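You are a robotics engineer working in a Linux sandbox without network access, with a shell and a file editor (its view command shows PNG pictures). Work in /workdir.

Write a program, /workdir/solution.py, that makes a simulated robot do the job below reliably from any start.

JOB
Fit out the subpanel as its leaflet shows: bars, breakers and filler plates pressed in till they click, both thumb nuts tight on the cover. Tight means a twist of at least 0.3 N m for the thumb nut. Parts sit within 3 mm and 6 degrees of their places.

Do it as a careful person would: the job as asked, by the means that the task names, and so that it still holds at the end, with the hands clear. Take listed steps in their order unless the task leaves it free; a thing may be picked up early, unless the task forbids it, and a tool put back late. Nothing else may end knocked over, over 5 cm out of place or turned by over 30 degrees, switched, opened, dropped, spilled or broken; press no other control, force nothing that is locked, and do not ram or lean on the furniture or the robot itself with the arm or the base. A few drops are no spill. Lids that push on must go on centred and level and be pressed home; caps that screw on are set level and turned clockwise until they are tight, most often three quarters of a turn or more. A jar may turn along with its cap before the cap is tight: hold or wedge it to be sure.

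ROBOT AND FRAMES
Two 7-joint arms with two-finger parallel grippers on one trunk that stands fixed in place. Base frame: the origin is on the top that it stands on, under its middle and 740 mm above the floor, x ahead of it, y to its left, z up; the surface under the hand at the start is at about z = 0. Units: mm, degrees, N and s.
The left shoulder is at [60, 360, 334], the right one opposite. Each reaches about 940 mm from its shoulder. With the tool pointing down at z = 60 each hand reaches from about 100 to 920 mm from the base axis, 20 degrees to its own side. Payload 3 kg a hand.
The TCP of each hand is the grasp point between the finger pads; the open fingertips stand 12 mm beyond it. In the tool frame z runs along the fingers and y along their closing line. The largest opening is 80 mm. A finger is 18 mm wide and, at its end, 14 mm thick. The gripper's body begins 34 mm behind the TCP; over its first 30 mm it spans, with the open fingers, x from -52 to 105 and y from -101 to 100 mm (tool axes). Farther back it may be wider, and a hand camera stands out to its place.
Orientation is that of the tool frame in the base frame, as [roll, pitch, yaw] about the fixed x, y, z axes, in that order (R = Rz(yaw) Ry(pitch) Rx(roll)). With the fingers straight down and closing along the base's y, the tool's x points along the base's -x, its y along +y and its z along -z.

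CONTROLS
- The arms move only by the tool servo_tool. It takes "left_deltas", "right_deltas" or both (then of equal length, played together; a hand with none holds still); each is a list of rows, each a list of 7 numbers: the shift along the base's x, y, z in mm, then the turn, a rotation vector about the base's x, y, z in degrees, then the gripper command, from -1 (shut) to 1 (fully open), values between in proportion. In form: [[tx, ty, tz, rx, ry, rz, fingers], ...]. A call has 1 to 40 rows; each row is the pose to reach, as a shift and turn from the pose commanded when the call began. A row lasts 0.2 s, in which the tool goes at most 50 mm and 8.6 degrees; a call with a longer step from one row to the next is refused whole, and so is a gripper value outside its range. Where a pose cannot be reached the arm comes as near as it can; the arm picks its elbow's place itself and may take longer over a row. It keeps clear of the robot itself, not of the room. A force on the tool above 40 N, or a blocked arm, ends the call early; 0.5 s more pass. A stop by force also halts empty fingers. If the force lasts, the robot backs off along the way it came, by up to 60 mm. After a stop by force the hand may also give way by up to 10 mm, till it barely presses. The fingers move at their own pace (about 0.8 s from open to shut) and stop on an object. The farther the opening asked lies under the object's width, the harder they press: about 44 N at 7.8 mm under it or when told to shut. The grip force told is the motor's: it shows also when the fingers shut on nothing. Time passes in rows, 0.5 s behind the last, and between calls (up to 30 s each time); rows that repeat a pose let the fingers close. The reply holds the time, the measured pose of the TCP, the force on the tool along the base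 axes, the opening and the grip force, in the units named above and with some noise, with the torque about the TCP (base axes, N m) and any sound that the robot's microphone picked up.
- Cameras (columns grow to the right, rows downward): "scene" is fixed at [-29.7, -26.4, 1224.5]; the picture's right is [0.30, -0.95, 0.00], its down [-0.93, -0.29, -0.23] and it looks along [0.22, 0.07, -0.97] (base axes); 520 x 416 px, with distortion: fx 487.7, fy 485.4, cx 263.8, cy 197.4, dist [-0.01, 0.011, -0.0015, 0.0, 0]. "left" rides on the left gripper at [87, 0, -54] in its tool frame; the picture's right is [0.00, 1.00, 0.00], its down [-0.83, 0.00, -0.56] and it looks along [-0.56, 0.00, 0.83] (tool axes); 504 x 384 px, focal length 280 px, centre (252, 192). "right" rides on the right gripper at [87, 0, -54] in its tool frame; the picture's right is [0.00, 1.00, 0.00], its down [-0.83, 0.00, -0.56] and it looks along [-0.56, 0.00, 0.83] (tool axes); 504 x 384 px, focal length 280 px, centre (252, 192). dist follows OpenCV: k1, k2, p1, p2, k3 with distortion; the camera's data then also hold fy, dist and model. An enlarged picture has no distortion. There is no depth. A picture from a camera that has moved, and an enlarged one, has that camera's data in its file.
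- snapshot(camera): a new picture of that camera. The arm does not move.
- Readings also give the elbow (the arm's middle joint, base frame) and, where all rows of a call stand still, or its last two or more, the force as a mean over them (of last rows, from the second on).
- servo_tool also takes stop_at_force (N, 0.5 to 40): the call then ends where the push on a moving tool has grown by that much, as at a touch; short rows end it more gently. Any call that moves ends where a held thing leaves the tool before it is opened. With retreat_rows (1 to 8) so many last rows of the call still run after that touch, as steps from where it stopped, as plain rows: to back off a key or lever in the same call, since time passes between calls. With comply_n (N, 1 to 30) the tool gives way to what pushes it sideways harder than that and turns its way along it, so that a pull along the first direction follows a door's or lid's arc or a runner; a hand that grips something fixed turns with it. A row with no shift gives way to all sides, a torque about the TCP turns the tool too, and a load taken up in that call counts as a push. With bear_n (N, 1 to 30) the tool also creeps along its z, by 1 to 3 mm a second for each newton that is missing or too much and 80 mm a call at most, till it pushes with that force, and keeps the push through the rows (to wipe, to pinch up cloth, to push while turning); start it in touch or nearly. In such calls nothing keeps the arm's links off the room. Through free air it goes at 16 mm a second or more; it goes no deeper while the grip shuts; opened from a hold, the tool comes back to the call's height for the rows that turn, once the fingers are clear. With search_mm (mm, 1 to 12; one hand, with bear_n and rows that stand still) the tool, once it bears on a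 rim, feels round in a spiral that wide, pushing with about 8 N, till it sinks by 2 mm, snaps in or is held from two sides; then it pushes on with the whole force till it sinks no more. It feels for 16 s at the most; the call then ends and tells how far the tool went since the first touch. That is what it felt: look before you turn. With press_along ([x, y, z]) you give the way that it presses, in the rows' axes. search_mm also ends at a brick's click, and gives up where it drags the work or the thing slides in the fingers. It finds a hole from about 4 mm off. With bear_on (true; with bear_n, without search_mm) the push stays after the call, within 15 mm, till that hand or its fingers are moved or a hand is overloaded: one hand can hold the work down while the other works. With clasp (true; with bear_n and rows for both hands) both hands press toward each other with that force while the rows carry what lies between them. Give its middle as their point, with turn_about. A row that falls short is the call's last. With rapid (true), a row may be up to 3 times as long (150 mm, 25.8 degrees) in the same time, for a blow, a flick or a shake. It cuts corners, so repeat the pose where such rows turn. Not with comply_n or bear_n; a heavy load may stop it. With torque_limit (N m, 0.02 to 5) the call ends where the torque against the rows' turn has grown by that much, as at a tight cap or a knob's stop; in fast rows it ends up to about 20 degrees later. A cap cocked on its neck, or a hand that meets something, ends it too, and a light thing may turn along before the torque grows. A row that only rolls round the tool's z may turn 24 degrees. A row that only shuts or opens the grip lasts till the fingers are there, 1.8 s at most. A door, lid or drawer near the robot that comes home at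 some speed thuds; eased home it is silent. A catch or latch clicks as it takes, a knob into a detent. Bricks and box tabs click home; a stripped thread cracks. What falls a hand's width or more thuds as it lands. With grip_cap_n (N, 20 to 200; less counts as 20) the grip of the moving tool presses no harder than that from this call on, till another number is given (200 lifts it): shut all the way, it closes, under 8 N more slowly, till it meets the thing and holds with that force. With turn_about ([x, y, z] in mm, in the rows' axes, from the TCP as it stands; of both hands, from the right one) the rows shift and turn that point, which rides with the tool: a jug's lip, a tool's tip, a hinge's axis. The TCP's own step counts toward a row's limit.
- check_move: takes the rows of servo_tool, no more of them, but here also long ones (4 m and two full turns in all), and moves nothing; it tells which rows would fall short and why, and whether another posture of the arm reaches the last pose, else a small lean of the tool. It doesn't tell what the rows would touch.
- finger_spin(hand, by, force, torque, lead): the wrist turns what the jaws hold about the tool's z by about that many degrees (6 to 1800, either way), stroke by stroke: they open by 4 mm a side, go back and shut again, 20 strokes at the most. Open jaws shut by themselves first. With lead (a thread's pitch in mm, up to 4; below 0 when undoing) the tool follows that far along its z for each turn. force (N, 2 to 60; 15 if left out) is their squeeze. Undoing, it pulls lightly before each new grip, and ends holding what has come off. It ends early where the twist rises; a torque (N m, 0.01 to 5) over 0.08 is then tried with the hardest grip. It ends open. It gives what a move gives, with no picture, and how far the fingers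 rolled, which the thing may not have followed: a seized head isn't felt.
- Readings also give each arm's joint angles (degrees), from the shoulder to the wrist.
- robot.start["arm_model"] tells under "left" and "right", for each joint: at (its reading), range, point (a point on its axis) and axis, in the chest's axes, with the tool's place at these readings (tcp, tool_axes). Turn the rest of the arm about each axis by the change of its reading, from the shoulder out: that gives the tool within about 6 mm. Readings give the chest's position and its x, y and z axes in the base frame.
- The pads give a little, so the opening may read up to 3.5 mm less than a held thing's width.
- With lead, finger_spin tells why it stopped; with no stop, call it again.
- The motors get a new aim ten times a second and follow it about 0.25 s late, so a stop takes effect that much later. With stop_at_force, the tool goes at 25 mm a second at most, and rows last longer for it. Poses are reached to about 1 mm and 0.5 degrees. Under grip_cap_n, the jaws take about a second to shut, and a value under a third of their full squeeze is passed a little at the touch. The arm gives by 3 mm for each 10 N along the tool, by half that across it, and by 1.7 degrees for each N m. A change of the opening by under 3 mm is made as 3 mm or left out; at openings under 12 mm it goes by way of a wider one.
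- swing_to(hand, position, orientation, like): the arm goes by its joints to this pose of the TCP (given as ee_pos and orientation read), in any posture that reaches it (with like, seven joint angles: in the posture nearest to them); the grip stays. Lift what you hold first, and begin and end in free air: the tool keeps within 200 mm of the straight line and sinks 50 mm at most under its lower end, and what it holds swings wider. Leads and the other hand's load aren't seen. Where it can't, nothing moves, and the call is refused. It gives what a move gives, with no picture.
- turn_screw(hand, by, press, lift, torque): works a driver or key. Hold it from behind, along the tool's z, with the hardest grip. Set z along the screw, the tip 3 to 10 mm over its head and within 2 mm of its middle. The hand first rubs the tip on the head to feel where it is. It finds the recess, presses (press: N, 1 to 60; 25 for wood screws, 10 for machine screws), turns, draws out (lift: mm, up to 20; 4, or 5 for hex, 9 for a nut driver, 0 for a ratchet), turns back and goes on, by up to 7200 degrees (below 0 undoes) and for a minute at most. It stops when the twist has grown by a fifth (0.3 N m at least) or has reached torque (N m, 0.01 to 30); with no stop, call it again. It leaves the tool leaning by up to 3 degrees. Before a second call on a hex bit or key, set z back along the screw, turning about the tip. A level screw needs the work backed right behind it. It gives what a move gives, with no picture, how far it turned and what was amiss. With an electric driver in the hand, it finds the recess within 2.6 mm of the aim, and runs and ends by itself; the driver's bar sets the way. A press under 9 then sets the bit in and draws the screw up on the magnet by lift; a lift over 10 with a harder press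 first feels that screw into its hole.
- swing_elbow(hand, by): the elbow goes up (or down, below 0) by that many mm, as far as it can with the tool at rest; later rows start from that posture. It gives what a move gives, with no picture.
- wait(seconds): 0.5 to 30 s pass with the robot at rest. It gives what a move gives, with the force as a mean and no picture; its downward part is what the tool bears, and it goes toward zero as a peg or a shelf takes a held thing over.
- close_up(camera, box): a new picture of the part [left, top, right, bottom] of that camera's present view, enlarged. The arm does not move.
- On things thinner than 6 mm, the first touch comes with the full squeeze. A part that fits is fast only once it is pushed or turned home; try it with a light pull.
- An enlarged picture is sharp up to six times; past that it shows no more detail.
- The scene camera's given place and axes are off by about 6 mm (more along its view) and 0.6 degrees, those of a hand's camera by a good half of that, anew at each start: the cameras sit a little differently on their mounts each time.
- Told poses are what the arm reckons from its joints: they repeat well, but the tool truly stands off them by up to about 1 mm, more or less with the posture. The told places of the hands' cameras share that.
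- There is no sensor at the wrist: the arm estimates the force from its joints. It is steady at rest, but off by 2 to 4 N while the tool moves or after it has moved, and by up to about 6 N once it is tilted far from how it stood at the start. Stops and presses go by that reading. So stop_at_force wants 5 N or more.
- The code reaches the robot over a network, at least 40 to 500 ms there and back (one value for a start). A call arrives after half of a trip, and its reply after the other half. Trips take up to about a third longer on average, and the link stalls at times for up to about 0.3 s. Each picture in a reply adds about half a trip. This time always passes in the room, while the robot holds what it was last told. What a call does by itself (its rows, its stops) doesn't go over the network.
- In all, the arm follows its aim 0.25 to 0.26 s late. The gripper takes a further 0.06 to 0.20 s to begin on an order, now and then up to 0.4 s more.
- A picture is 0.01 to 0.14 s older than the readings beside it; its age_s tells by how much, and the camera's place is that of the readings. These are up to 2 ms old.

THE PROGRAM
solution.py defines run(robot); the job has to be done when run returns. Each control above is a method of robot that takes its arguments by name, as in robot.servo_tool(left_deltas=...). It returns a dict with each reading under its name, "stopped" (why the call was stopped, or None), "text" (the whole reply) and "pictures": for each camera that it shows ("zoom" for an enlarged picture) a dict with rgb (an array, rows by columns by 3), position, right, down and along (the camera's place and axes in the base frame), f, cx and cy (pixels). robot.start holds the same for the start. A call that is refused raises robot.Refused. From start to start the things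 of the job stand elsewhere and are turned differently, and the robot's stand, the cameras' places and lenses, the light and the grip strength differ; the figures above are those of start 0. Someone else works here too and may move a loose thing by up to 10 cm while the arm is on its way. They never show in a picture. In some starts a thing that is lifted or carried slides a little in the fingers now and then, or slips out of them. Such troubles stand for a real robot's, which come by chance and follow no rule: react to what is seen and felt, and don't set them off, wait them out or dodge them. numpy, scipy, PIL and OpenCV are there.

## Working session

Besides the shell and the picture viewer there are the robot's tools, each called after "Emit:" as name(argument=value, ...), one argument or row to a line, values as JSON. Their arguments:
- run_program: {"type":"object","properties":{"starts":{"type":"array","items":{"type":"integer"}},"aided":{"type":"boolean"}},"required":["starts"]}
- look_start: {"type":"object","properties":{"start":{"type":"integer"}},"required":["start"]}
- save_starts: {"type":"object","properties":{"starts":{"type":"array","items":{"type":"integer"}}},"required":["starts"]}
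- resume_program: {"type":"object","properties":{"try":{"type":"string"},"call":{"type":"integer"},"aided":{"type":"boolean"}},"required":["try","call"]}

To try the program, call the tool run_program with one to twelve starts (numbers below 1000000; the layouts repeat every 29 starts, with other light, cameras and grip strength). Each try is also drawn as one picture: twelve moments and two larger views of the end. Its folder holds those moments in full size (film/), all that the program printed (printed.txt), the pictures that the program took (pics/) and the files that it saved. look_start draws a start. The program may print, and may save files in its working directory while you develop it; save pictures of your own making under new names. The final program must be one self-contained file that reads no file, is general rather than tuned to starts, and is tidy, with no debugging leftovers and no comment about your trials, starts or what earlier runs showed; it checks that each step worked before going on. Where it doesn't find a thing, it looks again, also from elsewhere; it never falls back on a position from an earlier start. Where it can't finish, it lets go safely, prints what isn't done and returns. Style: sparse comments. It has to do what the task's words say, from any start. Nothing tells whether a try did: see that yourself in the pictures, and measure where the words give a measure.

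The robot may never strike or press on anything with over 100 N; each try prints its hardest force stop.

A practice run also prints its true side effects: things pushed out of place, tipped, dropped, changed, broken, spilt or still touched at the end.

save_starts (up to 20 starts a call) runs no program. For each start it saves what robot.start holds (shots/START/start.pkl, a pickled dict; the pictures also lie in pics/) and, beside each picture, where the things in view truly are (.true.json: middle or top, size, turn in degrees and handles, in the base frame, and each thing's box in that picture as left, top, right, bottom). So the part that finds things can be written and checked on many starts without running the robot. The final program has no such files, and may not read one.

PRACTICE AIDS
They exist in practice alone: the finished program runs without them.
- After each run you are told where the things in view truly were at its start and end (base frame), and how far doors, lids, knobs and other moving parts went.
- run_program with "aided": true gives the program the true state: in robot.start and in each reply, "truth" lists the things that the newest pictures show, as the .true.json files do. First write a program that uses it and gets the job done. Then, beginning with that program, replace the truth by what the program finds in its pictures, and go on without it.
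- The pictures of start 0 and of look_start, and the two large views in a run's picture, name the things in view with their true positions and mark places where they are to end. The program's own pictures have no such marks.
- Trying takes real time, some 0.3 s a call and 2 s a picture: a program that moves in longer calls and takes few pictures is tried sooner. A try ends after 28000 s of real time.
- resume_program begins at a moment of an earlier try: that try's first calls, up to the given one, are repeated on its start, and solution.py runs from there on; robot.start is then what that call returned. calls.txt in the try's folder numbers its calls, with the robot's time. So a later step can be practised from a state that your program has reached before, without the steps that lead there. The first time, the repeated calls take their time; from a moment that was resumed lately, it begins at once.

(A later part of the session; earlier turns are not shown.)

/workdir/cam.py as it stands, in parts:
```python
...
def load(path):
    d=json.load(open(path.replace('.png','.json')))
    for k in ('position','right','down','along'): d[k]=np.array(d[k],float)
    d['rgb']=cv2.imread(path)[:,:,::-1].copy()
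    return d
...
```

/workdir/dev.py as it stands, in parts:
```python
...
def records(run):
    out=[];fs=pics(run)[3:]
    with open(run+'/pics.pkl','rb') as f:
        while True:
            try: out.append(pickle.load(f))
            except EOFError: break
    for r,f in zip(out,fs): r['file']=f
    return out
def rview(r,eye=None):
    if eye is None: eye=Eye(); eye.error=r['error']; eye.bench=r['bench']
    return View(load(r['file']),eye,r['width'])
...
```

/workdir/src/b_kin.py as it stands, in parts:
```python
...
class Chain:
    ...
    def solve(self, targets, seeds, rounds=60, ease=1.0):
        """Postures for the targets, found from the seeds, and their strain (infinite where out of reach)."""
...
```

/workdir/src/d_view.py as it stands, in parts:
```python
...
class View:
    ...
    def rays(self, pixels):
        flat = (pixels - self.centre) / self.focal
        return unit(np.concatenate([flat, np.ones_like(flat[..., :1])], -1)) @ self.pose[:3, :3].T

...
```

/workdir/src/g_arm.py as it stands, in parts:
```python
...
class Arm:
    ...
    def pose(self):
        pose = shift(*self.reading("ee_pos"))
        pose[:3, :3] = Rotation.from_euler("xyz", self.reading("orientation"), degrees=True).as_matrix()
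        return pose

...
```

```bash
cd /workdir && cat src/h_room.py src/x_dev.py; cat dev.py; cat tmp/t16.py; ls runs | tail -15
```

```text
# ---------------------------------------------------------------- taking stock

LOOKOUTS = [(520, 330), (220, 330), (220, 60), (520, 60), (540, -200), (220, -200), (220, -450), (540, -450)]
FAR_LOOKOUTS = [(380, -560), (380, -320), (100, -150), (380, -70), (680, -300), (400, 200), (100, 150), (600, 520), (280, 600)]
TILTING = (50, 50, 1, 1, 1, 50)


class Room:
    """What is known of the bench and the things on it, and the looking that keeps it so."""

    def __init__(self, robot, names):
        self.things, self.sounds, readings = [BENCH, *STANDS], collections.Counter(), dict(robot.start)
        self.arms = self.left, self.right = [Arm(robot, hand, readings, self.things, self.sounds) for hand in HANDS]
        self.left.other, self.right.other = self.right, self.left
        self.wanted, self.panel = collections.Counter(names), None
        self.doubts, self.searches = [], 0

    def others(self, *but):
        return [thing for thing in self.things if thing not in but]

    def named(self, *names):
        return [thing for thing in self.things if thing.name in names]

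    def missing(self):
        return self.wanted - collections.Counter(thing.name for thing in self.things + [arm.load for arm in self.arms if arm.load])

    def forget(self, part):
        self.things.remove(part)
        self.doubts.append(part)

    def face(self, point, distance, **ways):
        """Looks at the point with the nearer arm, or else with the other; None if neither can."""
        for arm in self.arms if point[1] > 60 else self.arms[::-1]:
            with contextlib.suppress(Setback):
                arm.face(np.array(point, float), distance, **ways)
                return arm

    def best_fit(self, name, poses, views, slack=RESTING):
        """The best fit of a large thing to the views, with how well they bear it out as its trust."""
        found = []
        for pose in poses:
            thing = Thing(name, pose)
            thing.pose, share = fit(thing, views, self.things, slack, (20, 14, 10, 6, 4, 3))
            thing.trust = share * max(agreement(view, thing, self.things)[0] for view in views)
            found.append(thing)
        return max(found, key=TRUST)

    def find_large(self, name, views, spot, spread, slack=RESTING, **options):
        rough = [Thing(name, search(view, name, spot, self.things, spread, **options)[0][1]) for view in views]
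        poses = [search(view, name, thing.middle, self.things, 60, **options)[0][1] for view, thing in zip(views, rough)]
        return self.best_fit(name, poses, views, slack)

    def find_panel(self):
        views = []
        for x, near, far in ((340, -40, 300), (480, 60, 200), (220, 100, 140), (400, -300, 500)):
            for arm, y in ((self.left, far), (self.right, near)):
                arm.face((x, y, 0), 520, yaws=(0, -30, 30), leans=(10,))
                views.append(arm.look())
                arm.eye.learn_bench([view for view in views if view.eye is arm.eye], self.things, 0.8)
            self.panel = self.find_large("panel", views[-2:], (x, (near + far) / 2), 330, yaws=range(0, 360, 12))
            if self.panel.trust > 0.15:
                self.things.append(self.panel)
                return
        raise Setback("the subpanel was not found")

    def find_leaflet(self, views):
        x, y, _ = self.panel.middle
        poses = [shift(x + back, y + side) @ turn(Z, -90) @ turn(X, 62) for back in range(190, 330, 40) for side in range(-80, 201, 40)]
        self.things[:] = self.others(*self.named("leaflet"))
        self.things.append(self.best_fit("leaflet", poses, views))

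    def calibrate(self, arm):
        views = []
        for yaw, lean, distance, along in ((90, 6, 440, 80), (90, 34, 190, -30), (0, 34, 430, -80), (0, 6, 200, 0),
                                           (-90, 6, 440, -80), (-90, 34, 190, 30), (-180, 15, 400, 80), (-180, 20, 200, 0)):
            yaw = yaw if arm is self.left else -yaw
            with contextlib.suppress(Setback):
                arm.face(apply(self.panel.pose, (along, 0, 40)), distance, yaws=(yaw, yaw - 20, yaw + 20), leans=(lean,))
                views += [arm.look(apply(self.panel.pose, (x, 0, 30)), 200) for x in (-70, 70)]
        if len(views) < 8:
            raise Setback(f"the {arm.hand} camera cannot see the subpanel from enough sides")
        arm.eye.learn_bench(views, self.things)
        rough, fits = self.panel.pose, []
        for y in (0, -10, 10, -20, 20):
            fits += [calibrate(self.panel.at(rough @ shift(x, y)), views) for x in (0, -PITCH, PITCH)]
            share, self.panel.pose, arm.eye.error = max(fits, key=operator.itemgetter(0))
            if share > 0.7:
                break
        if share < 0.5:
            raise Setback(f"the {arm.hand} camera does not recognise the subpanel")

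    def find_cover(self):
        for spot in (*[part.middle for part in self.doubts], (350, 500), (350, 350), (300, 680), (400, 150), (400, -100), (400, -350)):
            arm = self.face((*spot[:2], 0), 500)
            if not arm:
                continue
            view = arm.look()
            floors = (14, 45, 75) if np.linalg.norm(spot[:2] - self.panel.middle[:2]) < 200 else (14,)
            cover = max((self.find_large("cover", [view], spot, 330, TILTING, floor=floor) for floor in floors), key=TRUST)
            if cover.trust > 0.15:
                sides = ((-90, -60, -120, -30, -150), (90, 60, 120, 30, 150))
                views = [view] + [arm.look(cover.middle, 400) for yaws in sides if (arm := self.face(cover.middle, 380, yaws=yaws, leans=(25,)))]
                cover.pose, share = fit(cover, views, self.things, FREE, (20, 14, 10, 6, 4, 2, 1))
                if share > 0.35:
                    self.things.append(cover)
                    if not self.named("rest"):
                        self.things.append(self.find_large("rest", views, cover.middle, 150))
                    return

    def take_stock(self, spot, height=450.0):
        """Checks the known parts round a spot, and enlarges each patch there that may be another one."""
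        arm = self.face((*spot[:2], 0), height)
        if not arm:
            return
        wide, names = arm.look(), [name for name in KEY_PAINTS if self.wanted[name]]

        def steep(point):
            return np.linalg.norm((point - wide.pose[:3, 3])[:2]) < 0.75 * wide.pose[2, 3]

        for part in self.named(*names):
            match, _, sight = agreement(wide, part, self.others(part))
            if steep(part.middle) and sight > 0.8 and match < 0.6:
                self.things.remove(part)
                self.things += filter(None, [locate(arm.look(part.middle), [part.name], part.middle, self.things, hint=part)])
        for paint in dict.fromkeys(KEY_PAINTS[name] for name in names):
            for patch in spots(wide, paint, self.things)[:8]:
                if steep(patch) and all(thing.distance(patch) > 4 for thing in self.things):
                    alike = [name for name in names if KEY_PAINTS[name] == paint]
                    alike += [name for name in self.missing() if name.endswith("breaker") and paint == BLACK]
                    self.things += filter(None, [locate(arm.look(patch), alike, patch, self.things)])
        for name in names:
            for spare in sorted(self.named(name), key=TRUST, reverse=True)[self.wanted[name]:]:
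                self.things.remove(spare)

    def get_bearings(self):
        self.find_panel()
        views = [arm.look() for side in (-30, 90)
                 if (arm := self.face(self.panel.middle + (330, side, 60), 470, yaws=(0, -30, 30), leans=(25, 12)))]
        self.find_leaflet(views)
        for arm in self.arms[::-1]:
            self.calibrate(arm)
        self.find_leaflet(views)
        self.find_cover()
        for spot in LOOKOUTS:
            self.take_stock(spot)
        self.search_on(FAR_LOOKOUTS)

    def search_on(self, lookouts, height=380.0):
        for spot in lookouts:
            if self.missing().keys() - {"cover"}:
                self.take_stock(spot, height)

    def find_tumbled(self, part):
        """Looks for a missing part on top of other things or against them, first widely and then closely."""
        if not self.missing()[part.name]:
            return
        for distance, size in ((340, 400), (250, 190)):
            spot = np.r_[part.middle[:2], min(part.middle[2], 60)]
            views = [arm.look(spot, size) for yaw in (0, 120, 240)
                     if (arm := self.face(spot, distance, yaws=(yaw, yaw - 30, yaw + 30), leans=(22,)))]
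            if not views:
                return
            part = tumbled(views, part.name, self.things)
        if part.trust > 0.25:
            self.things.append(part)

    def account(self, name):
        """Looks again wherever something went amiss, and all over if no part of this name is known."""
        if self.missing()["cover"] and (self.doubts or name == "cover"):
            self.find_cover()
        doubts, self.doubts = self.doubts, []
        for part in doubts:
            self.take_stock(part.middle, 340)
            if part.name in KEY_PAINTS and self.missing()[part.name]:
                self.search_on(part.middle + 110 * np.array([X, Y, -X, -Y]))
                self.find_tumbled(part)
        if not self.named(name) and self.searches < 6:
            self.searches += 1
            self.search_on(np.array(LOOKOUTS + FAR_LOOKOUTS) + CHANCE.uniform(-60, 60, 2))
            self.find_tumbled(Thing(name, self.panel.pose @ shift(CHANCE.uniform(-100, 100))))
        if not self.named(name):
            raise Setback(f"no {name} was found")


import time, pickle, traceback, sys
LOG=open('log.txt','w')
def log(*a):
    with np.printoptions(precision=2,suppress=True,linewidth=200): print(*[round(float(x),2) if isinstance(x,(float,np.floating)) else x for x in a],file=LOG,flush=True)
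def v6(T): return between(np.eye(4),T)
PICS=open('pics.pkl','wb'); TRUTH={}; NCALL=[0]
NAMES={'white neutral bar':'white bar','green ground bar':'green bar','white main breaker':'main breaker','subpanel cover':'cover','cover rest':'rest','subpanel leaflet':'leaflet'}
_call=Arm.call
def _logged(s,control,**a):
    NCALL[0]+=1
    who='<'.join(f.name for f in traceback.extract_stack()[-2:-5:-1])
    try: r=_call(s,control,**a); NCALL[0]+='left the tool' in (r['stopped'] or '')
    except Setback as e:
        log('#',NCALL[0],s.hand[0],who,'REFUSED',e,s.joints.tolist(),np.round(a.get('like',0),1).tolist(),s.other.joints.tolist()); NCALL[0]-=1; raise
    if control in('snapshot','close_up'):
        TRUTH['last']=r.get('truth',[])
        pickle.dump(dict(n=NCALL[0],who=who,hand=s.hand,truth=TRUTH['last'],error=s.eye.error,bench=s.eye.bench,width=s.width,joints=s.joints,things=[(t.name,t.pose,t.shape.blocks if t.name=='panel' else None) for t in s.things[5:]],load=s.load and (s.load.name,s.load.pose)),PICS); PICS.flush()
        for t in r.get('truth',[]): TRUTH[(NAMES.get(t['name'],t['name']),tuple(t['centre']))]=t
        log('#',NCALL[0],s.hand[0],who,control)
    else:
        ex=[l for l in r['text'].split('\n') if l and not l.startswith(('t:','left_','right_','chest','left joints','right joints'))]
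        log('#',NCALL[0],s.hand[0],who,r.get('t'),s.reading('ee_pos'),'F',s.reading('wrist_force'),'w',s.width,*(('T',s.reading('wrist_torque'),s.joints.round()) if 'screw_on' in who else ()),{k:v for k,v in a.items() if not k.endswith('deltas') and k not in('hand','position','orientation','like')} or '',*ex)
    return r
Arm.call=_logged
def spy(owner,name,show):
    f=getattr(owner,name) if owner else globals()[name]
    def g(*a,**k):
        t=time.process_time(); r=f(*a,**k); log('  ',name,f'{time.process_time()-t:.1f}s',*show(r,*a)); return r
    if owner: setattr(owner,name,g)
    else: globals()[name]=g
def th(t): return (t.name,t.middle,'z',t.pose[:3,2],'x',t.pose[:3,0],t.trust) if t else (None,)
spy(None,'locate',lambda r,v,n,s,*a:(n,np.array(s),'->',*th(r)))
spy(None,'tumbled',lambda r,*a:th(r))
spy(Room,'best_fit',lambda r,*a:th(r))
spy(Room,'calibrate',lambda r,s,arm:(v6(arm.eye.error),v6(s.panel.pose)))
def dump(room,f='world.pkl'):
    pickle.dump(dict(things=[(t.name,t.pose,t.shape.blocks if t.name=="panel" else None) for t in room.things[5:]],wanted=room.wanted,doubts=[(t.name,t.pose) for t in room.doubts],eyes=[(a.eye.error,a.eye.bench) for a in room.arms],loads=[a.load and (a.load.name,a.load.pose,a.grasp.width) for a in room.arms],truth=TRUTH),open(f,'wb'))
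def audit(room):
    seen=set()
    for t in room.things[6:]:
        c=[(np.linalg.norm((t.middle-k[1])[:2]),k) for k in TRUTH if k!='last' and k[0]==t.name]
        d,k=min(c) if c else (999,None)
        tilt=np.degrees(np.arccos(np.clip(t.pose[2,2],-1,1)))
        if d<15: seen.add(k)
        if t.name!='leaflet': log('AUDIT','ok' if d<6 and abs(tilt-TRUTH[k]['tilt'])<3 else 'BAD',t.name,t.middle,d,tilt,k and TRUTH[k]['tilt'],t.trust)
    for k in TRUTH:
        if k!='last' and k[0] in KEY_PAINTS and k not in seen: log('AUDIT MISSED',k)
_fit=fit; SHARES=[]
def fit(*a,**k):
    r=_fit(*a,**k); SHARES.append(r[1]); return r
_gauge=Handler.gauge
def gauge(s,arm): SHARES.clear(); return _gauge(s,arm)
Handler.gauge=gauge
spy(Handler,'gauge',lambda r,s,arm:(r,SHARES[0],max(SHARES),*(gr(arm.grasp)[1:] if arm.load else ())))
spy(Fitter,'sight_panel',lambda r,s,arm,*a:(SHARES[-1],between(s.panel.pose,r)))
_route=Arm.route
def route(s,goal):
    try: return _route(s,goal)
    except Setback: log('NOROUTE',s.hand,s.joints.tolist(),goal.round(1).tolist(),s.other.joints.tolist()); raise
Arm.route=route
def restore(room,w):
    room.things+=[Thing(n,p,f and Shape(*f) or None) for n,p,f in w['things']]; room.panel=room.named('panel')[0]
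    if 'wanted' in w: room.wanted=w['wanted']; room.doubts=[Thing(*d) for d in w.get('doubts',[]) if len(d)==2]
    for a,(e,b),l in zip(room.arms,w['eyes'],w['loads']): a.eye.error=e; a.eye.bench=b; a.load=l and Thing(*l[:2]); a.grasp=l and Grasp(inverse(l[1]),l[2]); a.opening=0 if l else a.width
def pre(owner,name,show):
    f=getattr(owner,name)
    def g(*a,**k):
        log('>>',name,*show(*a)); return f(*a,**k)
    setattr(owner,name,g)
def gr(g): return (g.width,g.pose[:3,3],g.pose[:3,2])
pre(Handler,'pick',lambda s,h,p:(p.name,p.middle,h.arm.hand,h.cost,*gr(h.grasp)))
pre(Handler,'hand_over',lambda s,a,g:gr(g))
pre(Handler,'set_down',lambda s,a,p:(p[:3,3],p[:3,2]))
pre(Fitter,'seat',lambda s,p,pl:(p.arm.load.name,p.arm.hand,p.cost,(p.pose@p.grasp.pose)[:3,0]))
pre(Handler,'drag',lambda s,p,h,q:(p.name,p.middle,h.arm.hand,h.cost,(p.at(q[-1]).middle-p.middle)[:2],between(h.pose,q[-1])[5],*gr(h.grasp)))
pre(Room,'take_stock',lambda s,p,*a:(np.array(p[:2]),list(s.missing()) if len(s.missing())<3 else ''))
pre(Fitter,'press_again',lambda s,p:(p.name,p.middle,s.unlatched()))
pre(Fitter,'put_in',lambda s,n,p:(n,'call',NCALL[0],'t',s.left.readings['t']))
_adv=Fitter.advance
def advance(s,*a):
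    try: return _adv(s,*a)
    except Setback as e: log('SETBACK',NCALL[0],e); raise
    finally: dump(s,f'w{NCALL[0]}.pkl')
Fitter.advance=advance
_gb=Room.get_bearings
def get_bearings(s): _gb(s); audit(s) if TRUTH.get('last') else 0; dump(s); dump(s,f'w{NCALL[0]}.pkl')
Room.get_bearings=get_bearings
_run=run
def run(robot):
    try: _run(robot)
    except Exception: log('CRASH',*[l for l in traceback.format_exc().split('\n') if '~~' not in l][-6:]); print('CRASH')
    log('END cpu',time.process_time(),'calls',NCALL[0])
_init=Room.__init__
def init(s,robot,*a):
    if robot.start['t']>0:
        s0=pickle.load(open('/workdir/shots/0/start.pkl','rb')); robot.start['pictures']=s0['pictures']; robot.start.setdefault('arm_model',s0['arm_model'])
    _init(s,robot,*a)
Room.__init__=init
def resume(run,n):
    NCALL[0]=n; w=pickle.load(open(f'/workdir/runs/{run}/w{n}.pkl','rb'))
    done=STEPS[:14-sum(w['wanted'].values())]; del STEPS[:len(done)]
    def gb(s):
        restore(s,w); s.latched=[Thing(n,s.panel.pose@shift(*p)) for n,p in done if n.split()[-1] in PRESS_SPOTS]; s.sounds['snap']=len(s.latched)
    Room.get_bearings=gb
import glob,json,sys,time,pickle
for _f in sorted(glob.glob('/workdir/src/[a-w]_*.py')): exec(compile(open(_f).read(),_f,'exec'))
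from cam import load
from mont import mont
np.set_printoptions(precision=2,suppress=True,linewidth=200)
def pics(run): return sorted(glob.glob(run+'/pics/*.png'),key=lambda f:int(f.split('/')[-1].split('_')[0]))
def overlay(view,thing,others=(BENCH,),reach=1.5,scale=1,im=None):
    e=find_edges(view,thing,others,reach)
    if im is None: im=cv2.resize(view.rgb[:,:,::-1],None,fx=scale,fy=scale,interpolation=cv2.INTER_CUBIC)
    m=e.misses(thing.pose)
    for p,r,w in zip(view.project(apply(thing.pose,e.points)),m,e.weight):
        cv2.circle(im,tuple(np.round(((p+.5)*scale-.5)*16).astype(int).tolist()),14,(0,255,0) if abs(r)<.5 and w>.1 else (0,0,255),-1,cv2.LINE_AA,4)
    return im
def v6(T): return between(np.eye(4),T)
NAMES={'white neutral bar':'white bar','green ground bar':'green bar','white main breaker':'main breaker','subpanel cover':'cover'}
def truth_poses(t):
    """candidate poses of a truth entry"""
    n=NAMES.get(t['name'],t['name'])
    if n not in SHAPES: return n,[]
    sh=SHAPES[n]; c=np.array(t['centre'],float)
    if 'breaker' in n and t['tilt']>45: Rs=[turn(Z,t['yaw']+k)@turn(Y,-90) for k in range(0,360,10)]; c[2]=sh.halves[0][0]
    elif 'bar' in n and t['tilt']>45: Rs=[turn(Z,t['yaw'])@turn(X,s*t['tilt']) for s in (1,-1)]; c[2]=7.4
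    else: Rs=[turn(Z,t['yaw'])]
    return n,[shift(*c)@R@shift(*-sh.middle) for R in Rs]
import re,os
def calls(run,pat):
    """(number, hand) of picture calls whose log line matches"""
    return [(int(l.split()[1]),l.split()[2]) for l in open(run+'/log.txt') if l.startswith('#') and re.search(pat,l) and ('close_up' in l or 'snapshot' in l)]
def picfile(run,n):
    ns=[c[0] for c in calls(run,'')]; return pics(run)[3:][ns.index(n)]
def world(run):
    w=pickle.load(open(run+'/world.pkl','rb')); E={}
    for h,(err,b) in zip('lr',w['eyes']): E[h]=Eye(); E[h].error=err; E[h].bench=b
    return [Thing(n,p,f and Shape(*f) or None) for n,p,f in w['things']],E,w
def after(run,pat,cpat='close_up|snapshot'):
    """(call number, hand, line) of the last picture before each log line that matches"""
    out=[];last=None
    for l in open(run+'/log.txt'):
        if l.startswith('#') and re.search(cpat,l): last=(int(l.split()[1]),l.split()[2])
        if re.search(pat,l) and last: out.append((*last,' '.join(l.split())))
    return out
def records(run):
    out=[];fs=pics(run)[3:]
    with open(run+'/pics.pkl','rb') as f:
        while True:
            try: out.append(pickle.load(f))
            except EOFError: break
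    for r,f in zip(out,fs): r['file']=f
    return out
def rview(r,eye=None):
    if eye is None: eye=Eye(); eye.error=r['error']; eye.bench=r['bench']
    return View(load(r['file']),eye,r['width'])
def rthings(r): return [BENCH,*STANDS]+[Thing(n,p,f and Shape(*f) or None) for n,p,f in r['things']]
class Fake:
    def __init__(s,n): s.start=pickle.load(open(f'/workdir/shots/{n%29}/start.pkl','rb'))
from ds import *
from multiprocessing import Pool
def work(run):
    T,E,w=world(run); room=Fitter(Fake(0)); room.things+=T; room.panel=T[0]; out=[run[-3:]]
    for name,place in STEPS:
        parts=room.named(name); t=time.time()
        if not parts: continue
        ok=[p for p in parts if room.best_pick(p,[])]
        if not ok:
            way=best_drag(room.arms,parts[0],room.others(parts[0]))
            out.append(f'{name} {parts[0].middle[:2].round()} '+(f'{way[0].arm.hand[0]} w{way[0].grasp.width:.0f} lean{leans((way[0].pose@way[0].grasp.pose)[None])[0]:.0f} {(parts[0].at(way[1][-1]).middle-parts[0].middle)[:2].round()} {between(way[0].pose,way[1][-1])[5]:.0f}' if way else 'NONE')+f' {time.time()-t:.0f}s |')
        room.things.remove((ok or parts)[0])
    return ' '.join(out)
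if __name__=='__main__':
    with Pool(2) as p: print('\n'.join(p.map(work,sorted(sum([glob.glob('/workdir/runs/'+a) for a in sys.argv[1:]],[])))))
028_start98
028_start99
029_start93
030_start101
030_start102
030_start103
030_start104
030_start107
030_start108
030_start109
030_start110
030_start111
030_start112
030_start113
030_start114
```

```bash
cd /workdir && export OMP_NUM_THREADS=1; cat vw.py; ls runs/030_start113 | head -30; grep -n "filler" runs/030_start113/log.txt | head -30 | cut -c1-220; ls shots | tr '\n' ' '
```

```text
"""vw.py RUN cols scale n n n : pictures with the believed things (before the picture) drawn -> tmp/a.png"""
from dev import *
run='runs/'+sys.argv[1]; R={r['n']:r for r in records(run)}; ims=[]; ns=sorted(R)
for a in sys.argv[4:]:
    raw=a.endswith('r'); n=int(a.rstrip('r')); n=min(ns,key=lambda k:abs(k-n)); r=R[n]; v=rview(r); T=rthings(r); sc=float(sys.argv[3])*504/v.size[0]
    im=cv2.resize(v.rgb[:,:,::-1],None,fx=sc,fy=sc,interpolation=cv2.INTER_AREA)
    if not raw:
        for t in ([Thing(r['load'][0],v.fingers.pose@r['load'][1])] if r['load'] else T[5:]):
            try: im=overlay(v,t,[o for o in T if o is not t],scale=sc,im=im)
            except Exception as e: pass
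    cv2.putText(im,f"{n} {r['hand'][0]} {r['who'][5:]}",(3,14),0,.45,(0,255,255),1); ims.append(im)
c=int(sys.argv[2]); h,w=max(i.shape[0] for i in ims),max(i.shape[1] for i in ims); M=np.zeros((h*-(-len(ims)//c),w*c,3),np.uint8)
for k,i in enumerate(ims): M[k//c*h:k//c*h+i.shape[0],k%c*w:k%c*w+i.shape[1]]=i
cv2.imwrite('tmp/a.png',M)
calls.txt
film
film.png
log.txt
pics
pics.pkl
printed.txt
solution.py
w138.pkl
w156.pkl
w170.pkl
w185.pkl
w199.pkl
w217.pkl
w236.pkl
w251.pkl
w263.pkl
w278.pkl
w295.pkl
w306.pkl
w318.pkl
w329.pkl
w344.pkl
w355.pkl
w367.pkl
w377.pkl
w391.pkl
w405.pkl
w416.pkl
w428.pkl
123:   locate 4.6s ['filler plate', 'main breaker', 'red breaker', 'blue breaker', 'yellow breaker'] [172.72 222.06  15.  ] -> filler plate [173.5  219.75  11.  ] z [-0. -0.  1.] x [0.59 0.8  0.  ] 0.99
125:   locate 5.1s ['filler plate', 'main breaker', 'red breaker', 'blue breaker', 'yellow breaker'] [-36.14 193.67  15.  ] -> None
139:   locate 4.2s ['filler plate', 'red breaker', 'blue breaker', 'yellow breaker'] [ 427.34 -155.07   15.  ] -> red breaker [ 442.35 -173.9    12.55] z [ 0.45 -0.89 -0.  ] x [ 0. -0.  1.] 0.78
141:   locate 3.0s ['filler plate', 'blue breaker', 'yellow breaker'] [77.73 -9.65 15.  ] -> filler plate [76.13 -9.26 11.  ] z [0. 0. 1.] x [ 1.    0.06 -0.  ] 0.92
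161:   locate 0.4s ['filler plate'] [ 765.24 -190.92   15.  ] -> None
190:AUDIT ok filler plate [173.5  219.75  11.  ] 0.56 0.0 0 0.99
194:AUDIT ok filler plate [76.13 -9.26 11.  ] 0.75 0.0 0 0.92
1102:>> put_in filler plate call 861 t 1768.8
1103:>> drag filler plate [173.5  219.75  11.  ] right 0.94 [-36. -36.] 0.0 0.0 [ 0.   -0.   33.25] [-0.  0. -1.]
1108:   locate 2.3s ['filler plate'] [173.5  219.75  11.  ] -> filler plate [171.6  220.11  11.  ] z [-0. -0.  1.] x [0.6 0.8 0. ] 0.85
1119:   locate 2.6s ['filler plate'] [137.71 183.64  11.  ] -> filler plate [141.48 189.18  11.  ] z [-0. -0.  1.] x [0.59 0.81 0.  ] 0.99
1120:>> pick filler plate [141.48 189.18  11.  ] right 8.53 28 [-4.79  0.   25.89] [ 0.5  -0.   -0.87]
1126:   locate 2.2s ['filler plate'] [141.48 189.18  11.  ] -> filler plate [141.88 190.22  11.  ] z [-0. -0.  1.] x [0.59 0.81 0.  ] 0.99
1150:   locate 0.6s ['filler plate'] [ 460. -180.   11.] -> filler plate [ 460.17 -179.51   11.  ] z [ 0. -0.  1.] x [-1.  0.  0.] 0.97
1151:>> pick filler plate [ 460.17 -179.51   11.  ] right 2.12 28 [ 0.  0. 23.] [-0. -0. -1.]
1156:   locate 0.6s ['filler plate'] [ 460.17 -179.51   11.  ] -> filler plate [ 460.5  -179.32   11.  ] z [ 0. -0.  1.] x [-1.  0.  0.] 0.97
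1165:>> seat filler plate right 1.96 [ 0. -1. -0.]
1181:>> put_in filler plate call 922 t 1888.4
1182:SETBACK 922 no way to get hold of the filler plate
1183:SETBACK 922 no way to get hold of the filler plate
1184:SETBACK 922 no way to get hold of the filler plate
1185:SETBACK 922 no way to get hold of the filler plate
1186:SETBACK 922 no way to get hold of the filler plate
1187:SETBACK 922 no way to get hold of the filler plate
1188:SETBACK 922 no way to get hold of the filler plate
1189:SETBACK 922 no way to get hold of the filler plate
1190:SETBACK 922 no way to get hold of the filler plate
1191:SETBACK 922 no way to get hold of the filler plate
1192:SETBACK 922 no way to get hold of the filler plate
1193:SETBACK 922 no way to get hold of the filler plate
0 1 10 11 12 13 14 15 16 17 18 19 2 20 21 22 23 24 25 26 27 28 29 3 30 31 4 5 6 7 8 9 
```

```bash
cd /workdir && export OMP_NUM_THREADS=1; sed -n 130,165p runs/030_start113/log.txt | cut -c1-200; python3 - <<'E'
import json,glob
for n in range(32):
    seen={}
    for f in glob.glob(f'/workdir/shots/{n}/pics/*.true.json'):
        d=json.load(open(f))
        for t in (d if isinstance(d,list) else d.get('things',[])):
            c=t.get('centre')
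            if c and (c[0]<170): seen[(t['name'],tuple(c))]=t.get('yaw')
    print(n,seen)
E
```

```text
# 107 r travel<face<face 195.4 [222.4  62.  359.2] F [ 2.3  1.3 -0.5] w 80.0 {'seconds': 0.5}
# 108 r look<take_stock<g snapshot
# 109 r look<take_stock<g close_up
   locate 1.2s ['red breaker'] [ 319.97 -177.14   15.  ] -> red breaker [ 317.43 -191.18   12.55] z [ 0.21  0.98 -0.  ] x [0. 0. 1.] 0.7
# 110 r look<take_stock<g close_up
   locate 2.1s ['main breaker', 'white bar'] [334.18 -91.66  15.  ] -> main breaker [318.72 -83.26  25.25] z [ 0.22 -0.98  0.  ] x [-0.  0.  1.] 0.79
# 111 r look<take_stock<g close_up
   locate 2.2s ['main breaker', 'white bar'] [ 450.09 -169.18   15.  ] -> None
# 112 r look<take_stock<g close_up
   locate 4.2s ['filler plate', 'red breaker', 'blue breaker', 'yellow breaker'] [ 427.34 -155.07   15.  ] -> red breaker [ 442.35 -173.9    12.55] z [ 0.45 -0.89 -0.  ] x [ 0. -0.  1.] 0.78
# 113 r look<take_stock<g close_up
   locate 3.0s ['filler plate', 'blue breaker', 'yellow breaker'] [77.73 -9.65 15.  ] -> filler plate [76.13 -9.26 11.  ] z [0. 0. 1.] x [ 1.    0.06 -0.  ] 0.92
>> take_stock [520  60] ['blue breaker', 'yellow breaker']
# 114 r swing<travel<face 212.0 [523.   59.5 359.3] F [0.5 0.6 0.2] w 80.0 
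# 115 r travel<face<face 213.1 [523.   59.9 359.1] F [0.4 0.5 0. ] w 80.0 {'seconds': 0.5}
# 116 r look<take_stock<g snapshot
# 117 r look<take_stock<g close_up
   locate 1.1s ['yellow breaker'] [ 571.58 -102.88   15.  ] -> yellow breaker [ 554.83 -107.19   12.55] z [ 0.95  0.3  -0.  ] x [0. 0. 1.] 0.78
# 118 r look<take_stock<g close_up
   locate 2.0s ['main breaker', 'white bar'] [ 623.95 -217.03   15.  ] -> None
>> take_stock [ 540 -200] ['blue breaker']
# 119 r swing<travel<face 219.9 [ 543.4 -198.3  358.9] F [1.6 0.1 0.1] w 80.0 
# 120 r travel<face<face 221.1 [ 543.4 -198.5  358.8] F [1.6 0.1 0.1] w 80.0 {'seconds': 0.5}
# 121 r look<take_stock<g snapshot
# 122 r look<take_stock<g close_up
   locate 1.1s ['blue breaker'] [ 388.34 -331.12   15.  ] -> blue breaker [ 376.14 -319.74   12.55] z [ 0.76 -0.65 -0.  ] x [ 0. -0.  1.] 0.8
# 123 r look<take_stock<g close_up
   locate 0.2s ['thumb nut'] [ 765.19 -241.33   15.  ] -> None
# 124 r look<take_stock<g close_up
   locate 1.7s ['main breaker', 'white bar'] [ 627.47 -214.26   15.  ] -> None
# 125 r look<take_stock<g close_up
   locate 0.4s ['filler plate'] [ 765.24 -190.92   15.  ] -> None
>> take_stock [ 220 -200] []
# 126 r swing<travel<face 229.3 [ 222.1 -197.9  359.2] F [ 2.  -0.3 -0.4] w 80.0 
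# 127 r travel<face<face 230.4 [ 222.1 -197.8  359.2] F [ 2.  -0.2 -0.4] w 80.0 {'seconds': 0.5}
# 128 r look<take_stock<g snapshot
0 {('red breaker', (111.0, 35.0, 12.0)): -62.0, ('blue breaker', (145.0, 169.0, 35.0)): 157.0, ('blue breaker', (122.0, -76.0, 12.0)): -119.0}
1 {('filler plate', (142.0, -37.0, 11.0)): -152.0}
2 {('red breaker', (154.0, 72.0, 12.0)): 97.0}
3 {('blue breaker', (134.0, 24.0, 12.0)): -141.0, ('filler plate', (131.0, 215.0, 11.0)): 36.0}
4 {('red breaker', (129.0, -96.0, 12.0)): 129.0, ('filler plate', (83.0, -189.0, 11.0)): -6.0}
5 {}
6 {('white main breaker', (97.0, 126.0, 25.0)): -172.0, ('filler plate', (157.0, -113.0, 11.0)): -10.0}
7 {('red breaker', (139.0, 203.0, 12.0)): 65.0}
8 {}
9 {}
10 {('blue breaker', (162.0, -489.0, 12.0)): -86.0}
11 {}
12 {('red breaker', (167.0, -250.0, 12.0)): -51.0, ('filler plate', (63.0, -87.0, 11.0)): -152.0}
13 {('filler plate', (61.0, -152.0, 11.0)): 112.0, ('filler plate', (131.0, -50.0, 11.0)): -135.0}
14 {('red breaker', (115.0, -61.0, 12.0)): -158.0}
15 {('white main breaker', (154.0, -203.0, 25.0)): 35.0, ('red breaker', (161.0, 67.0, 12.0)): 113.0}
16 {('blue breaker', (107.0, -212.0, 12.0)): 143.0}
17 {('blue breaker', (132.0, -210.0, 12.0)): -72.0}
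18 {('red breaker', (163.0, -222.0, 12.0)): -93.0}
19 {}
20 {('white main breaker', (82.0, 150.0, 25.0)): -100.0, ('red breaker', (137.0, -3.0, 12.0)): 111.0, ('filler plate', (134.0, -170.0, 11.0)): -95.0}
21 {}
22 {('yellow breaker', (128.0, -218.0, 12.0)): 16.0, ('filler plate', (144.0, 128.0, 11.0)): 16.0}
23 {('blue breaker', (122.0, -20.0, 12.0)): -86.0, ('red breaker', (135.0, -178.0, 12.0)): -149.0}
24 {}
25 {('blue breaker', (146.0, 130.0, 12.0)): -179.0}
26 {('blue breaker', (78.0, 118.0, 12.0)): 162.0, ('filler plate', (76.0, -10.0, 11.0)): 4.0}
27 {}
28 {}
29 {('blue breaker', (145.0, 169.0, 35.0)): 157.0, ('blue breaker', (122.0, -76.0, 12.0)): -119.0}
30 {('filler plate', (142.0, -37.0, 11.0)): -152.0}
31 {('red breaker', (154.0, 72.0, 12.0)): 97.0}
```

```bash
cd /workdir && export OMP_NUM_THREADS=1; python3 vw.py 030_start113 2 1.6 108r 113r 128r 113
```

```text
(no output)
```

View /workdir/tmp/a.png

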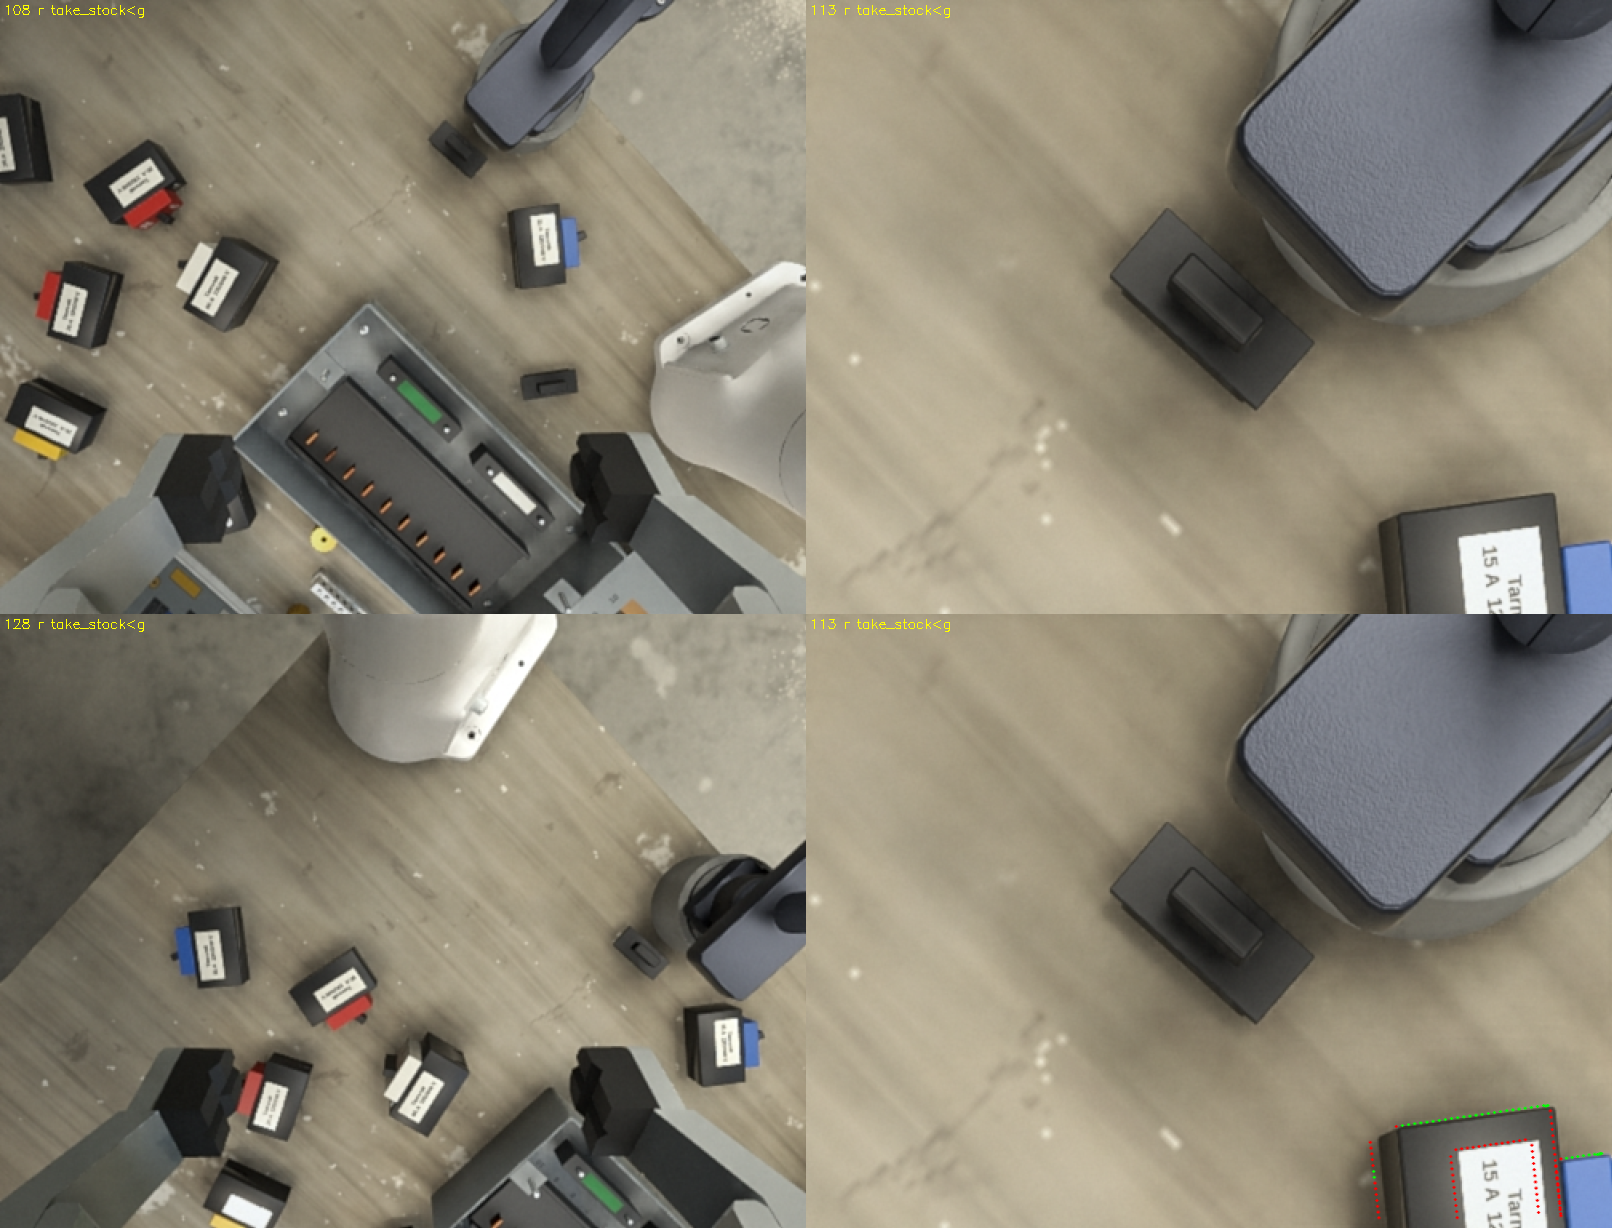

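```bash
cd /workdir && export OMP_NUM_THREADS=1; cat src/d_view.py | sed -n 1,90p; cat src/b_kin.py
```

```text
# ---------------------------------------------------------------- pictures and edge fitting

# Each paint against the bench, in logarithms: least, usual and most brightness, then red over green and green over blue.
LOOKS = np.array([
    [-0.9, 0.0, 0.25, 0.0, 0.0],
    [-4.0, -0.9, -0.3, -0.06, -0.11],
    [0.1, 0.45, 2.0, -0.05, -0.08],
    [-1.5, -0.32, 0.3, 0.9, -0.05],
    [-1.5, -0.2, 0.3, -0.42, -0.63],
    [-1.3, -0.13, 0.7, 0.15, 1.15],
    [-1.5, -0.3, 0.3, -0.62, 0.3],
    [-1.3, -0.08, 0.7, 0.17, 0.66],
    [-1.0, -0.2, 0.7, 0.45, 0.35],
    [-0.5, 0.1, 0.5, -0.09, -0.135],
    [-0.7, 0.08, 0.4, 0.15, 0.24],
    [-1.0, 0.1, 2.0, -0.05, -0.1],
    [-9.0, 0.0, 9.0, 0.0, 0.0],
])
TINTS = np.exp(LOOKS[:, [1, 3, 4]] @ np.array([[3, 3, 3], [2, -1, -1], [1, 1, -2]]) / 3)
NEUTRAL, WARM = np.array([-0.06, -0.11]), np.array([0.6, 0.8])
NEAR = 150.0


def tones(rgb):
    logs = np.log(rgb + 6.0)
    return logs.mean(-1), -np.diff(logs, axis=-1)


class Eye:
    """A hand's camera: how it truly sits on its mount, and how it sees the bench's colour."""

    MOUNT = np.array([[0, -0.8268, -0.5625, 87], [1, 0, 0, 0], [0, -0.5625, 0.8268, -54], [0, 0, 0, 1]])

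    def __init__(self):
        self.error = np.eye(4)
        self.bench = np.array([140.0, 130.0, 115.0])

    def learn_bench(self, views, things, rank=0.5):
        """Takes the colour of this rank in warmth, among all that no known thing hides."""
        ground, colours = np.stack(np.meshgrid(np.arange(100, 540, 8), np.arange(-400, 400, 8), [0]), -1)[:, :, 0], []
        for view in views:
            origin, pixels = view.pose[:3, 3], view.project(ground)
            bare = cast([view.fingers, *things], origin, unit(ground - origin).reshape(-1, 3))[1] == TABLE
            colours.append(sample(view.smooth, pixels)[view.inside(pixels) & bare.reshape(ground.shape[:2])])
        colours = np.concatenate(colours)
        warmth = tones(colours)[1].sum(1)
        self.bench = colours[np.abs(warmth - np.quantile(warmth, rank)) < 0.03].mean(0)


class View:
    def __init__(self, picture, eye, opening=80.0):
        self.eye, self.rgb, self.focal = eye, picture["rgb"], picture["f"]
        self.centre = np.array([picture["cx"], picture["cy"]]) - 0.5
        self.size = np.array(self.rgb.shape[1::-1])
        self.told = shift(*picture["position"])
        self.told[:3, :3] = np.transpose([picture["right"], picture["down"], picture["along"]])
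        self.smooth = cv2.GaussianBlur(self.rgb.astype(np.float32), (0, 0), 1.0)
        self.fingers = Thing("fingers", self.told @ inverse(Eye.MOUNT), Shape(*finger_blocks(opening, 1.0)))

    @property
    def pose(self):
        return self.told @ self.eye.error

    def project(self, points, pose=None):
        local = apply(inverse(self.pose if pose is None else pose), points)
        return self.centre + self.focal * local[..., :2] / np.maximum(local[..., 2:], 1)

    def rays(self, pixels):
        flat = (pixels - self.centre) / self.focal
        return unit(np.concatenate([flat, np.ones_like(flat[..., :1])], -1)) @ self.pose[:3, :3].T

    def inside(self, pixels, margin=2):
        return ((pixels >= margin) & (pixels <= self.size - 1 - margin)).all(-1)

    def misfits(self):
        """For each paint a picture of how badly the pixels match it, from 0 to 1."""
        (light, hue), (bench_light, bench_hue) = tones(self.smooth), tones(self.eye.bench)
        light, hue = (light - bench_light).astype(np.float32), (hue - bench_hue).astype(np.float32)
        glare = np.clip((self.smooth.max(2) - 235) / 15, 0, 1)
        light += 0.2 * np.clip((self.smooth.mean(2) - 205) / 45, 0, 1)

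        def level(values, weight):
            small = cv2.resize(np.dstack([values, weight > 0]) * weight[..., None], None, fx=1 / 8, fy=1 / 8, interpolation=cv2.INTER_AREA)
            small = cv2.GaussianBlur(small, (0, 0), min(self.focal / 45, 25))
            return cv2.resize(small[..., :-1] / (small[..., -1:] + 0.03), self.size)

        for first in (True, False, False):


# ---------------------------------------------------------------- kinematics

class Chain:
    """Forward and inverse kinematics of one arm, for many postures at once."""

    RADII = np.array([68, 68, 66, 66, 66, 62, 62, 62, 62, 62, 50, 58, 58])
    LEEWAY = np.array([7, 7, 7, 3, 7, 7, 7])

    def __init__(self, start, hand):
        model = start["arm_model"][hand]
        chest = shift(*start["chest position"])
        chest[:3, :3] = np.transpose(start["chest axes"])
        self.zero = np.array(model["at"])
        self.low, self.high = np.transpose(model["range"])
        self.points = apply(chest, model["point"])
        self.axes = unit(np.array(model["axis"]) @ chest[:3, :3].T)
        self.skews = np.cross(np.eye(3)[None], self.axes[:, None])
        tool = shift(*model["tcp"])
        tool[:3, :3] = np.transpose(model["tool_axes"])
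        self.tool = chest @ tool

    def forward(self, joints):
        """Tool poses, joint points and joint axes."""
        angles = np.radians(np.atleast_2d(joints) - self.zero)
        frame = np.tile(np.eye(4), (len(angles), 1, 1))
        points, axes = [], []
        for angle, point, axis, skew in zip(angles.T, self.points, self.axes, self.skews):
            points.append(frame[:, :3, :3] @ point + frame[:, :3, 3])
            axes.append(frame[:, :3, :3] @ axis)
            link = np.tile(np.eye(4), (len(angles), 1, 1))
            link[:, :3, :3] += np.sin(angle)[:, None, None] * skew + (1 - np.cos(angle))[:, None, None] * (skew @ skew)
            link[:, :3, 3] = point - link[:, :3, :3] @ point
            frame = frame @ link
        return frame @ self.tool, np.stack(points, 1), np.stack(axes, 1)

    def strain(self, joints):
        """How awkward the postures are, and the slope of that by joint."""
        over = np.maximum(0, joints - self.high + 25) + np.minimum(0, joints - self.low - 25)
        weights = np.array([0.3, 0, 1, 0, 0.3, 0, 0.03]) / 90 ** 2
        return ((over / 15) ** 2 + weights * joints ** 2).sum(-1), 2 * over / 15 ** 2 + 2 * weights * joints

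    def solve(self, targets, seeds, rounds=60, ease=1.0):
        """Postures for the targets, found from the seeds, and their strain (infinite where out of reach)."""
        targets = np.asarray(targets)
        joints = np.array(np.broadcast_to(seeds, (len(targets), 7)), float)
        for left in range(rounds, 0, -1):
            tools, points, axes = self.forward(joints)
            spin = Rotation.from_matrix(targets[:, :3, :3] @ tools[:, :3, :3].transpose(0, 2, 1)).as_rotvec()
            error = np.concatenate([(targets[:, :3, 3] - tools[:, :3, 3]) / 400, spin], 1)
            jacobian_t = np.concatenate([np.cross(axes, tools[:, None, :3, 3] - points) / 400, axes], 2)
            jacobian = jacobian_t.transpose(0, 2, 1)
            relax = np.radians(np.clip(-250 * ease * self.strain(joints)[1], -5, 5)) * (left > 6)
            rest = error - (jacobian @ relax[..., None])[..., 0]
            solved = np.linalg.solve(jacobian @ jacobian_t + 1e-3 * np.eye(6), rest[..., None])
            step = np.degrees((jacobian_t @ solved)[..., 0] + relax)
            step /= np.maximum(1, np.abs(step).max(1, keepdims=True) / 20)
            joints = np.clip(joints + step, self.low + self.LEEWAY, self.high - self.LEEWAY)
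        reached = np.linalg.norm(error, axis=1) < 0.004
        return joints, np.where(reached, self.strain(joints)[0], np.inf)

    def seeds(self, targets):
        """Postures to start the search from: three rolls of the wrist, with the elbow up or out to either side."""
        reach = targets[:, :2, 3] - 150 * targets[:, :2, 2] - self.points[0, :2]
        seeds = np.array([[-side, -10, side, 130, 0, 60, (self.low[6] + self.high[6]) / 2 + roll]
                          for side in (0, -70, 70) for roll in (-110, 0, 110)])[:, None].repeat(len(targets), 1)
        seeds[3:, :, 1] = np.where(np.linalg.norm(reach, axis=1) < 350, -45, 30)
        seeds[..., 0] += np.degrees(np.arctan2(reach[:, 1], reach[:, 0])) * np.sign(self.axes[0, 2])
        return np.clip(seeds, self.low + 10, self.high - 10)

    def body(self, joints):
        """Tool poses, and the middles of the balls that stand for the links."""
        tools, points, axes = self.forward(joints)
        shoulder, upper, elbow, wrist = points.transpose(1, 0, 2)[1:5]
        forearm = axes[:, 4] * ((wrist - elbow) * axes[:, 4]).sum(1, keepdims=True)
        return tools, np.stack([shoulder - 60 * axes[:, 1], shoulder + 60 * axes[:, 1],
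                                *[shoulder + share * (upper - shoulder) for share in (0.35, 0.6, 0.85)],
                                elbow - 50 * axes[:, 3], elbow + 50 * axes[:, 3],
                                *[wrist - share * forearm for share in (0.85, 0.6, 0.38)],
                                wrist - 0.2 * forearm + 55 * axes[:, 5], wrist + 70 * axes[:, 5], wrist], 1)
```

```bash
cd /workdir && export OMP_NUM_THREADS=1; cat tmp/ds.py; cat > tmp/n1.py <<'E'
from ds import *
R={r['n']:r for r in records('/workdir/runs/030_start113')}
a,b=rview(R[108]),rview(R[128])
def tri(pa,pb):
    A=np.zeros((3,3));B=np.zeros(3);L=[]
    for v,p in((a,pa),(b,pb)):
        d=v.rays(np.array(p,float)/1.6-0.2);o=v.pose[:3,3];M=np.eye(3)-np.outer(d,d);A+=M;B+=M@o;L.append((M,o))
    x=np.linalg.solve(A,B);return x,[np.linalg.norm(M@(x-o)) for M,o in L]
print(tri((462,103),(685,341)),tri((505,152),(739,388)))
# views that show the mast, in all recent runs
out=[]
for run in sorted(glob.glob('/workdir/runs/030*')):
    for r in records(run):
        j=json.load(open(r['file'][:-4]+'.json')) if os.path.exists(r['file'][:-4]+'.json') else None
        if not j: continue
        pos=np.array(j['position']);loc=np.array([j['right'],j['down'],j['along']])@(np.array([60,0,80])-pos)
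        if loc[2]<60: continue
        f=j.get('f',j.get('focal'));px=np.array([j['cx'],j['cy']])+f*loc[:2]/loc[2]
        if (px>60).all() and (px<(444,324)).all() and pos[2]<330: out.append((run[-12:],r['n'],pos.round(),round(f)))
for o in out[:40]: print(*o)
E
cd tmp && python3 n1.py
```

```text
import sys; sys.path.insert(0,'/workdir')
from dev import *
def dataset(pat='runs/017*'):
    """zoom/hover records with spot and kind"""
    out=[]
    for run in sorted(glob.glob('/workdir/'+pat)):
        R={r['n']:r for r in records(run)}
        for n,h,l in after(run,'^(ZOOM|HOVER)'):
            r=R[n]; r['spot']=np.array([float(x) for x in re.findall(r'-?\d+\.?\d*',l[l.index('['):])]); r['kind']=l.split()[0]; r['run']=run
            out.append(r)
    return out
def fixed(r): return [t for t in rthings(r) if t.name not in STOCK]
def label(r,t):
    tilt=np.degrees(np.arccos(np.clip(t.pose[2,2],-1,1)))
    for u in r['truth']:
        if NAMES.get(u['name'],u['name'])==t.name and np.linalg.norm((t.middle-u['centre'])[:2])<6.5 and min(abs(tilt-u['tilt']),abs(180-tilt-u['tilt']) if t.kind=='nut' else 99)<8: return True
    return False
(array([ 70.78, -24.79,  91.22]), [np.float64(1.1308731296572594), np.float64(1.130873129657257)]) (array([ 73.6 ,  24.8 , 105.26]), [np.float64(2.2773920778279004), np.float64(2.277392077827862)])
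030_start101 369 [ 535. -416.  138.] 346
030_start101 371 [ 534. -411.   54.] 347
030_start101 377 [ 535. -416.  137.] 314
030_start101 427 [ 611. -341.  136.] 314
030_start101 479 [ 456. -235.  138.] 319
030_start101 523 [ 548. -328.  122.] 383
030_start101 547 [ 496. -355.  137.] 347
030_start101 549 [ 493. -352.   54.] 348
030_start101 555 [ 495. -356.  136.] 313
030_start101 632 [ 610. -340.  138.] 315
030_start101 699 [ 570. -241.  138.] 345
030_start101 701 [ 565. -240.   54.] 347
030_start101 707 [ 570. -240.  137.] 312
030_start102 156 [ 486. -182.  208.] 478
030_start102 163 [ 455. -127.  183.] 326
030_start102 499 [509. -40. 137.] 366
030_start102 501 [504. -39.  53.] 367
030_start102 507 [509. -41. 138.] 329
030_start102 551 [ 608. -404.  137.] 393
030_start102 553 [ 604. -400.   52.] 394
030_start102 559 [ 608. -404.  137.] 349
030_start102 639 [ 556. -437.  137.] 351
030_start102 641 [ 553. -433.   52.] 351
030_start102 647 [ 556. -438.  136.] 317
030_start102 716 [ 595. -396.  138.] 343
030_start102 718 [ 591. -393.   52.] 344
030_start102 724 [ 595. -396.  137.] 314
030_start103 393 [514. -76. 137.] 332
030_start103 395 [511. -74.  57.] 336
030_start103 401 [516. -76. 138.] 307
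030_start103 442 [ 555. -296.  138.] 333
030_start103 444 [ 551. -294.   53.] 334
030_start103 450 [ 555. -295.  137.] 304
030_start103 490 [ 550. -141.  137.] 333
030_start103 492 [ 544. -140.   54.] 334
030_start103 498 [ 550. -141.  137.] 304
030_start103 543 [470. -80. 136.] 338
030_start103 545 [465. -80.  52.] 338
030_start103 551 [470. -79. 134.] 306
030_start103 616 [ 570. -181.  138.] 337
```

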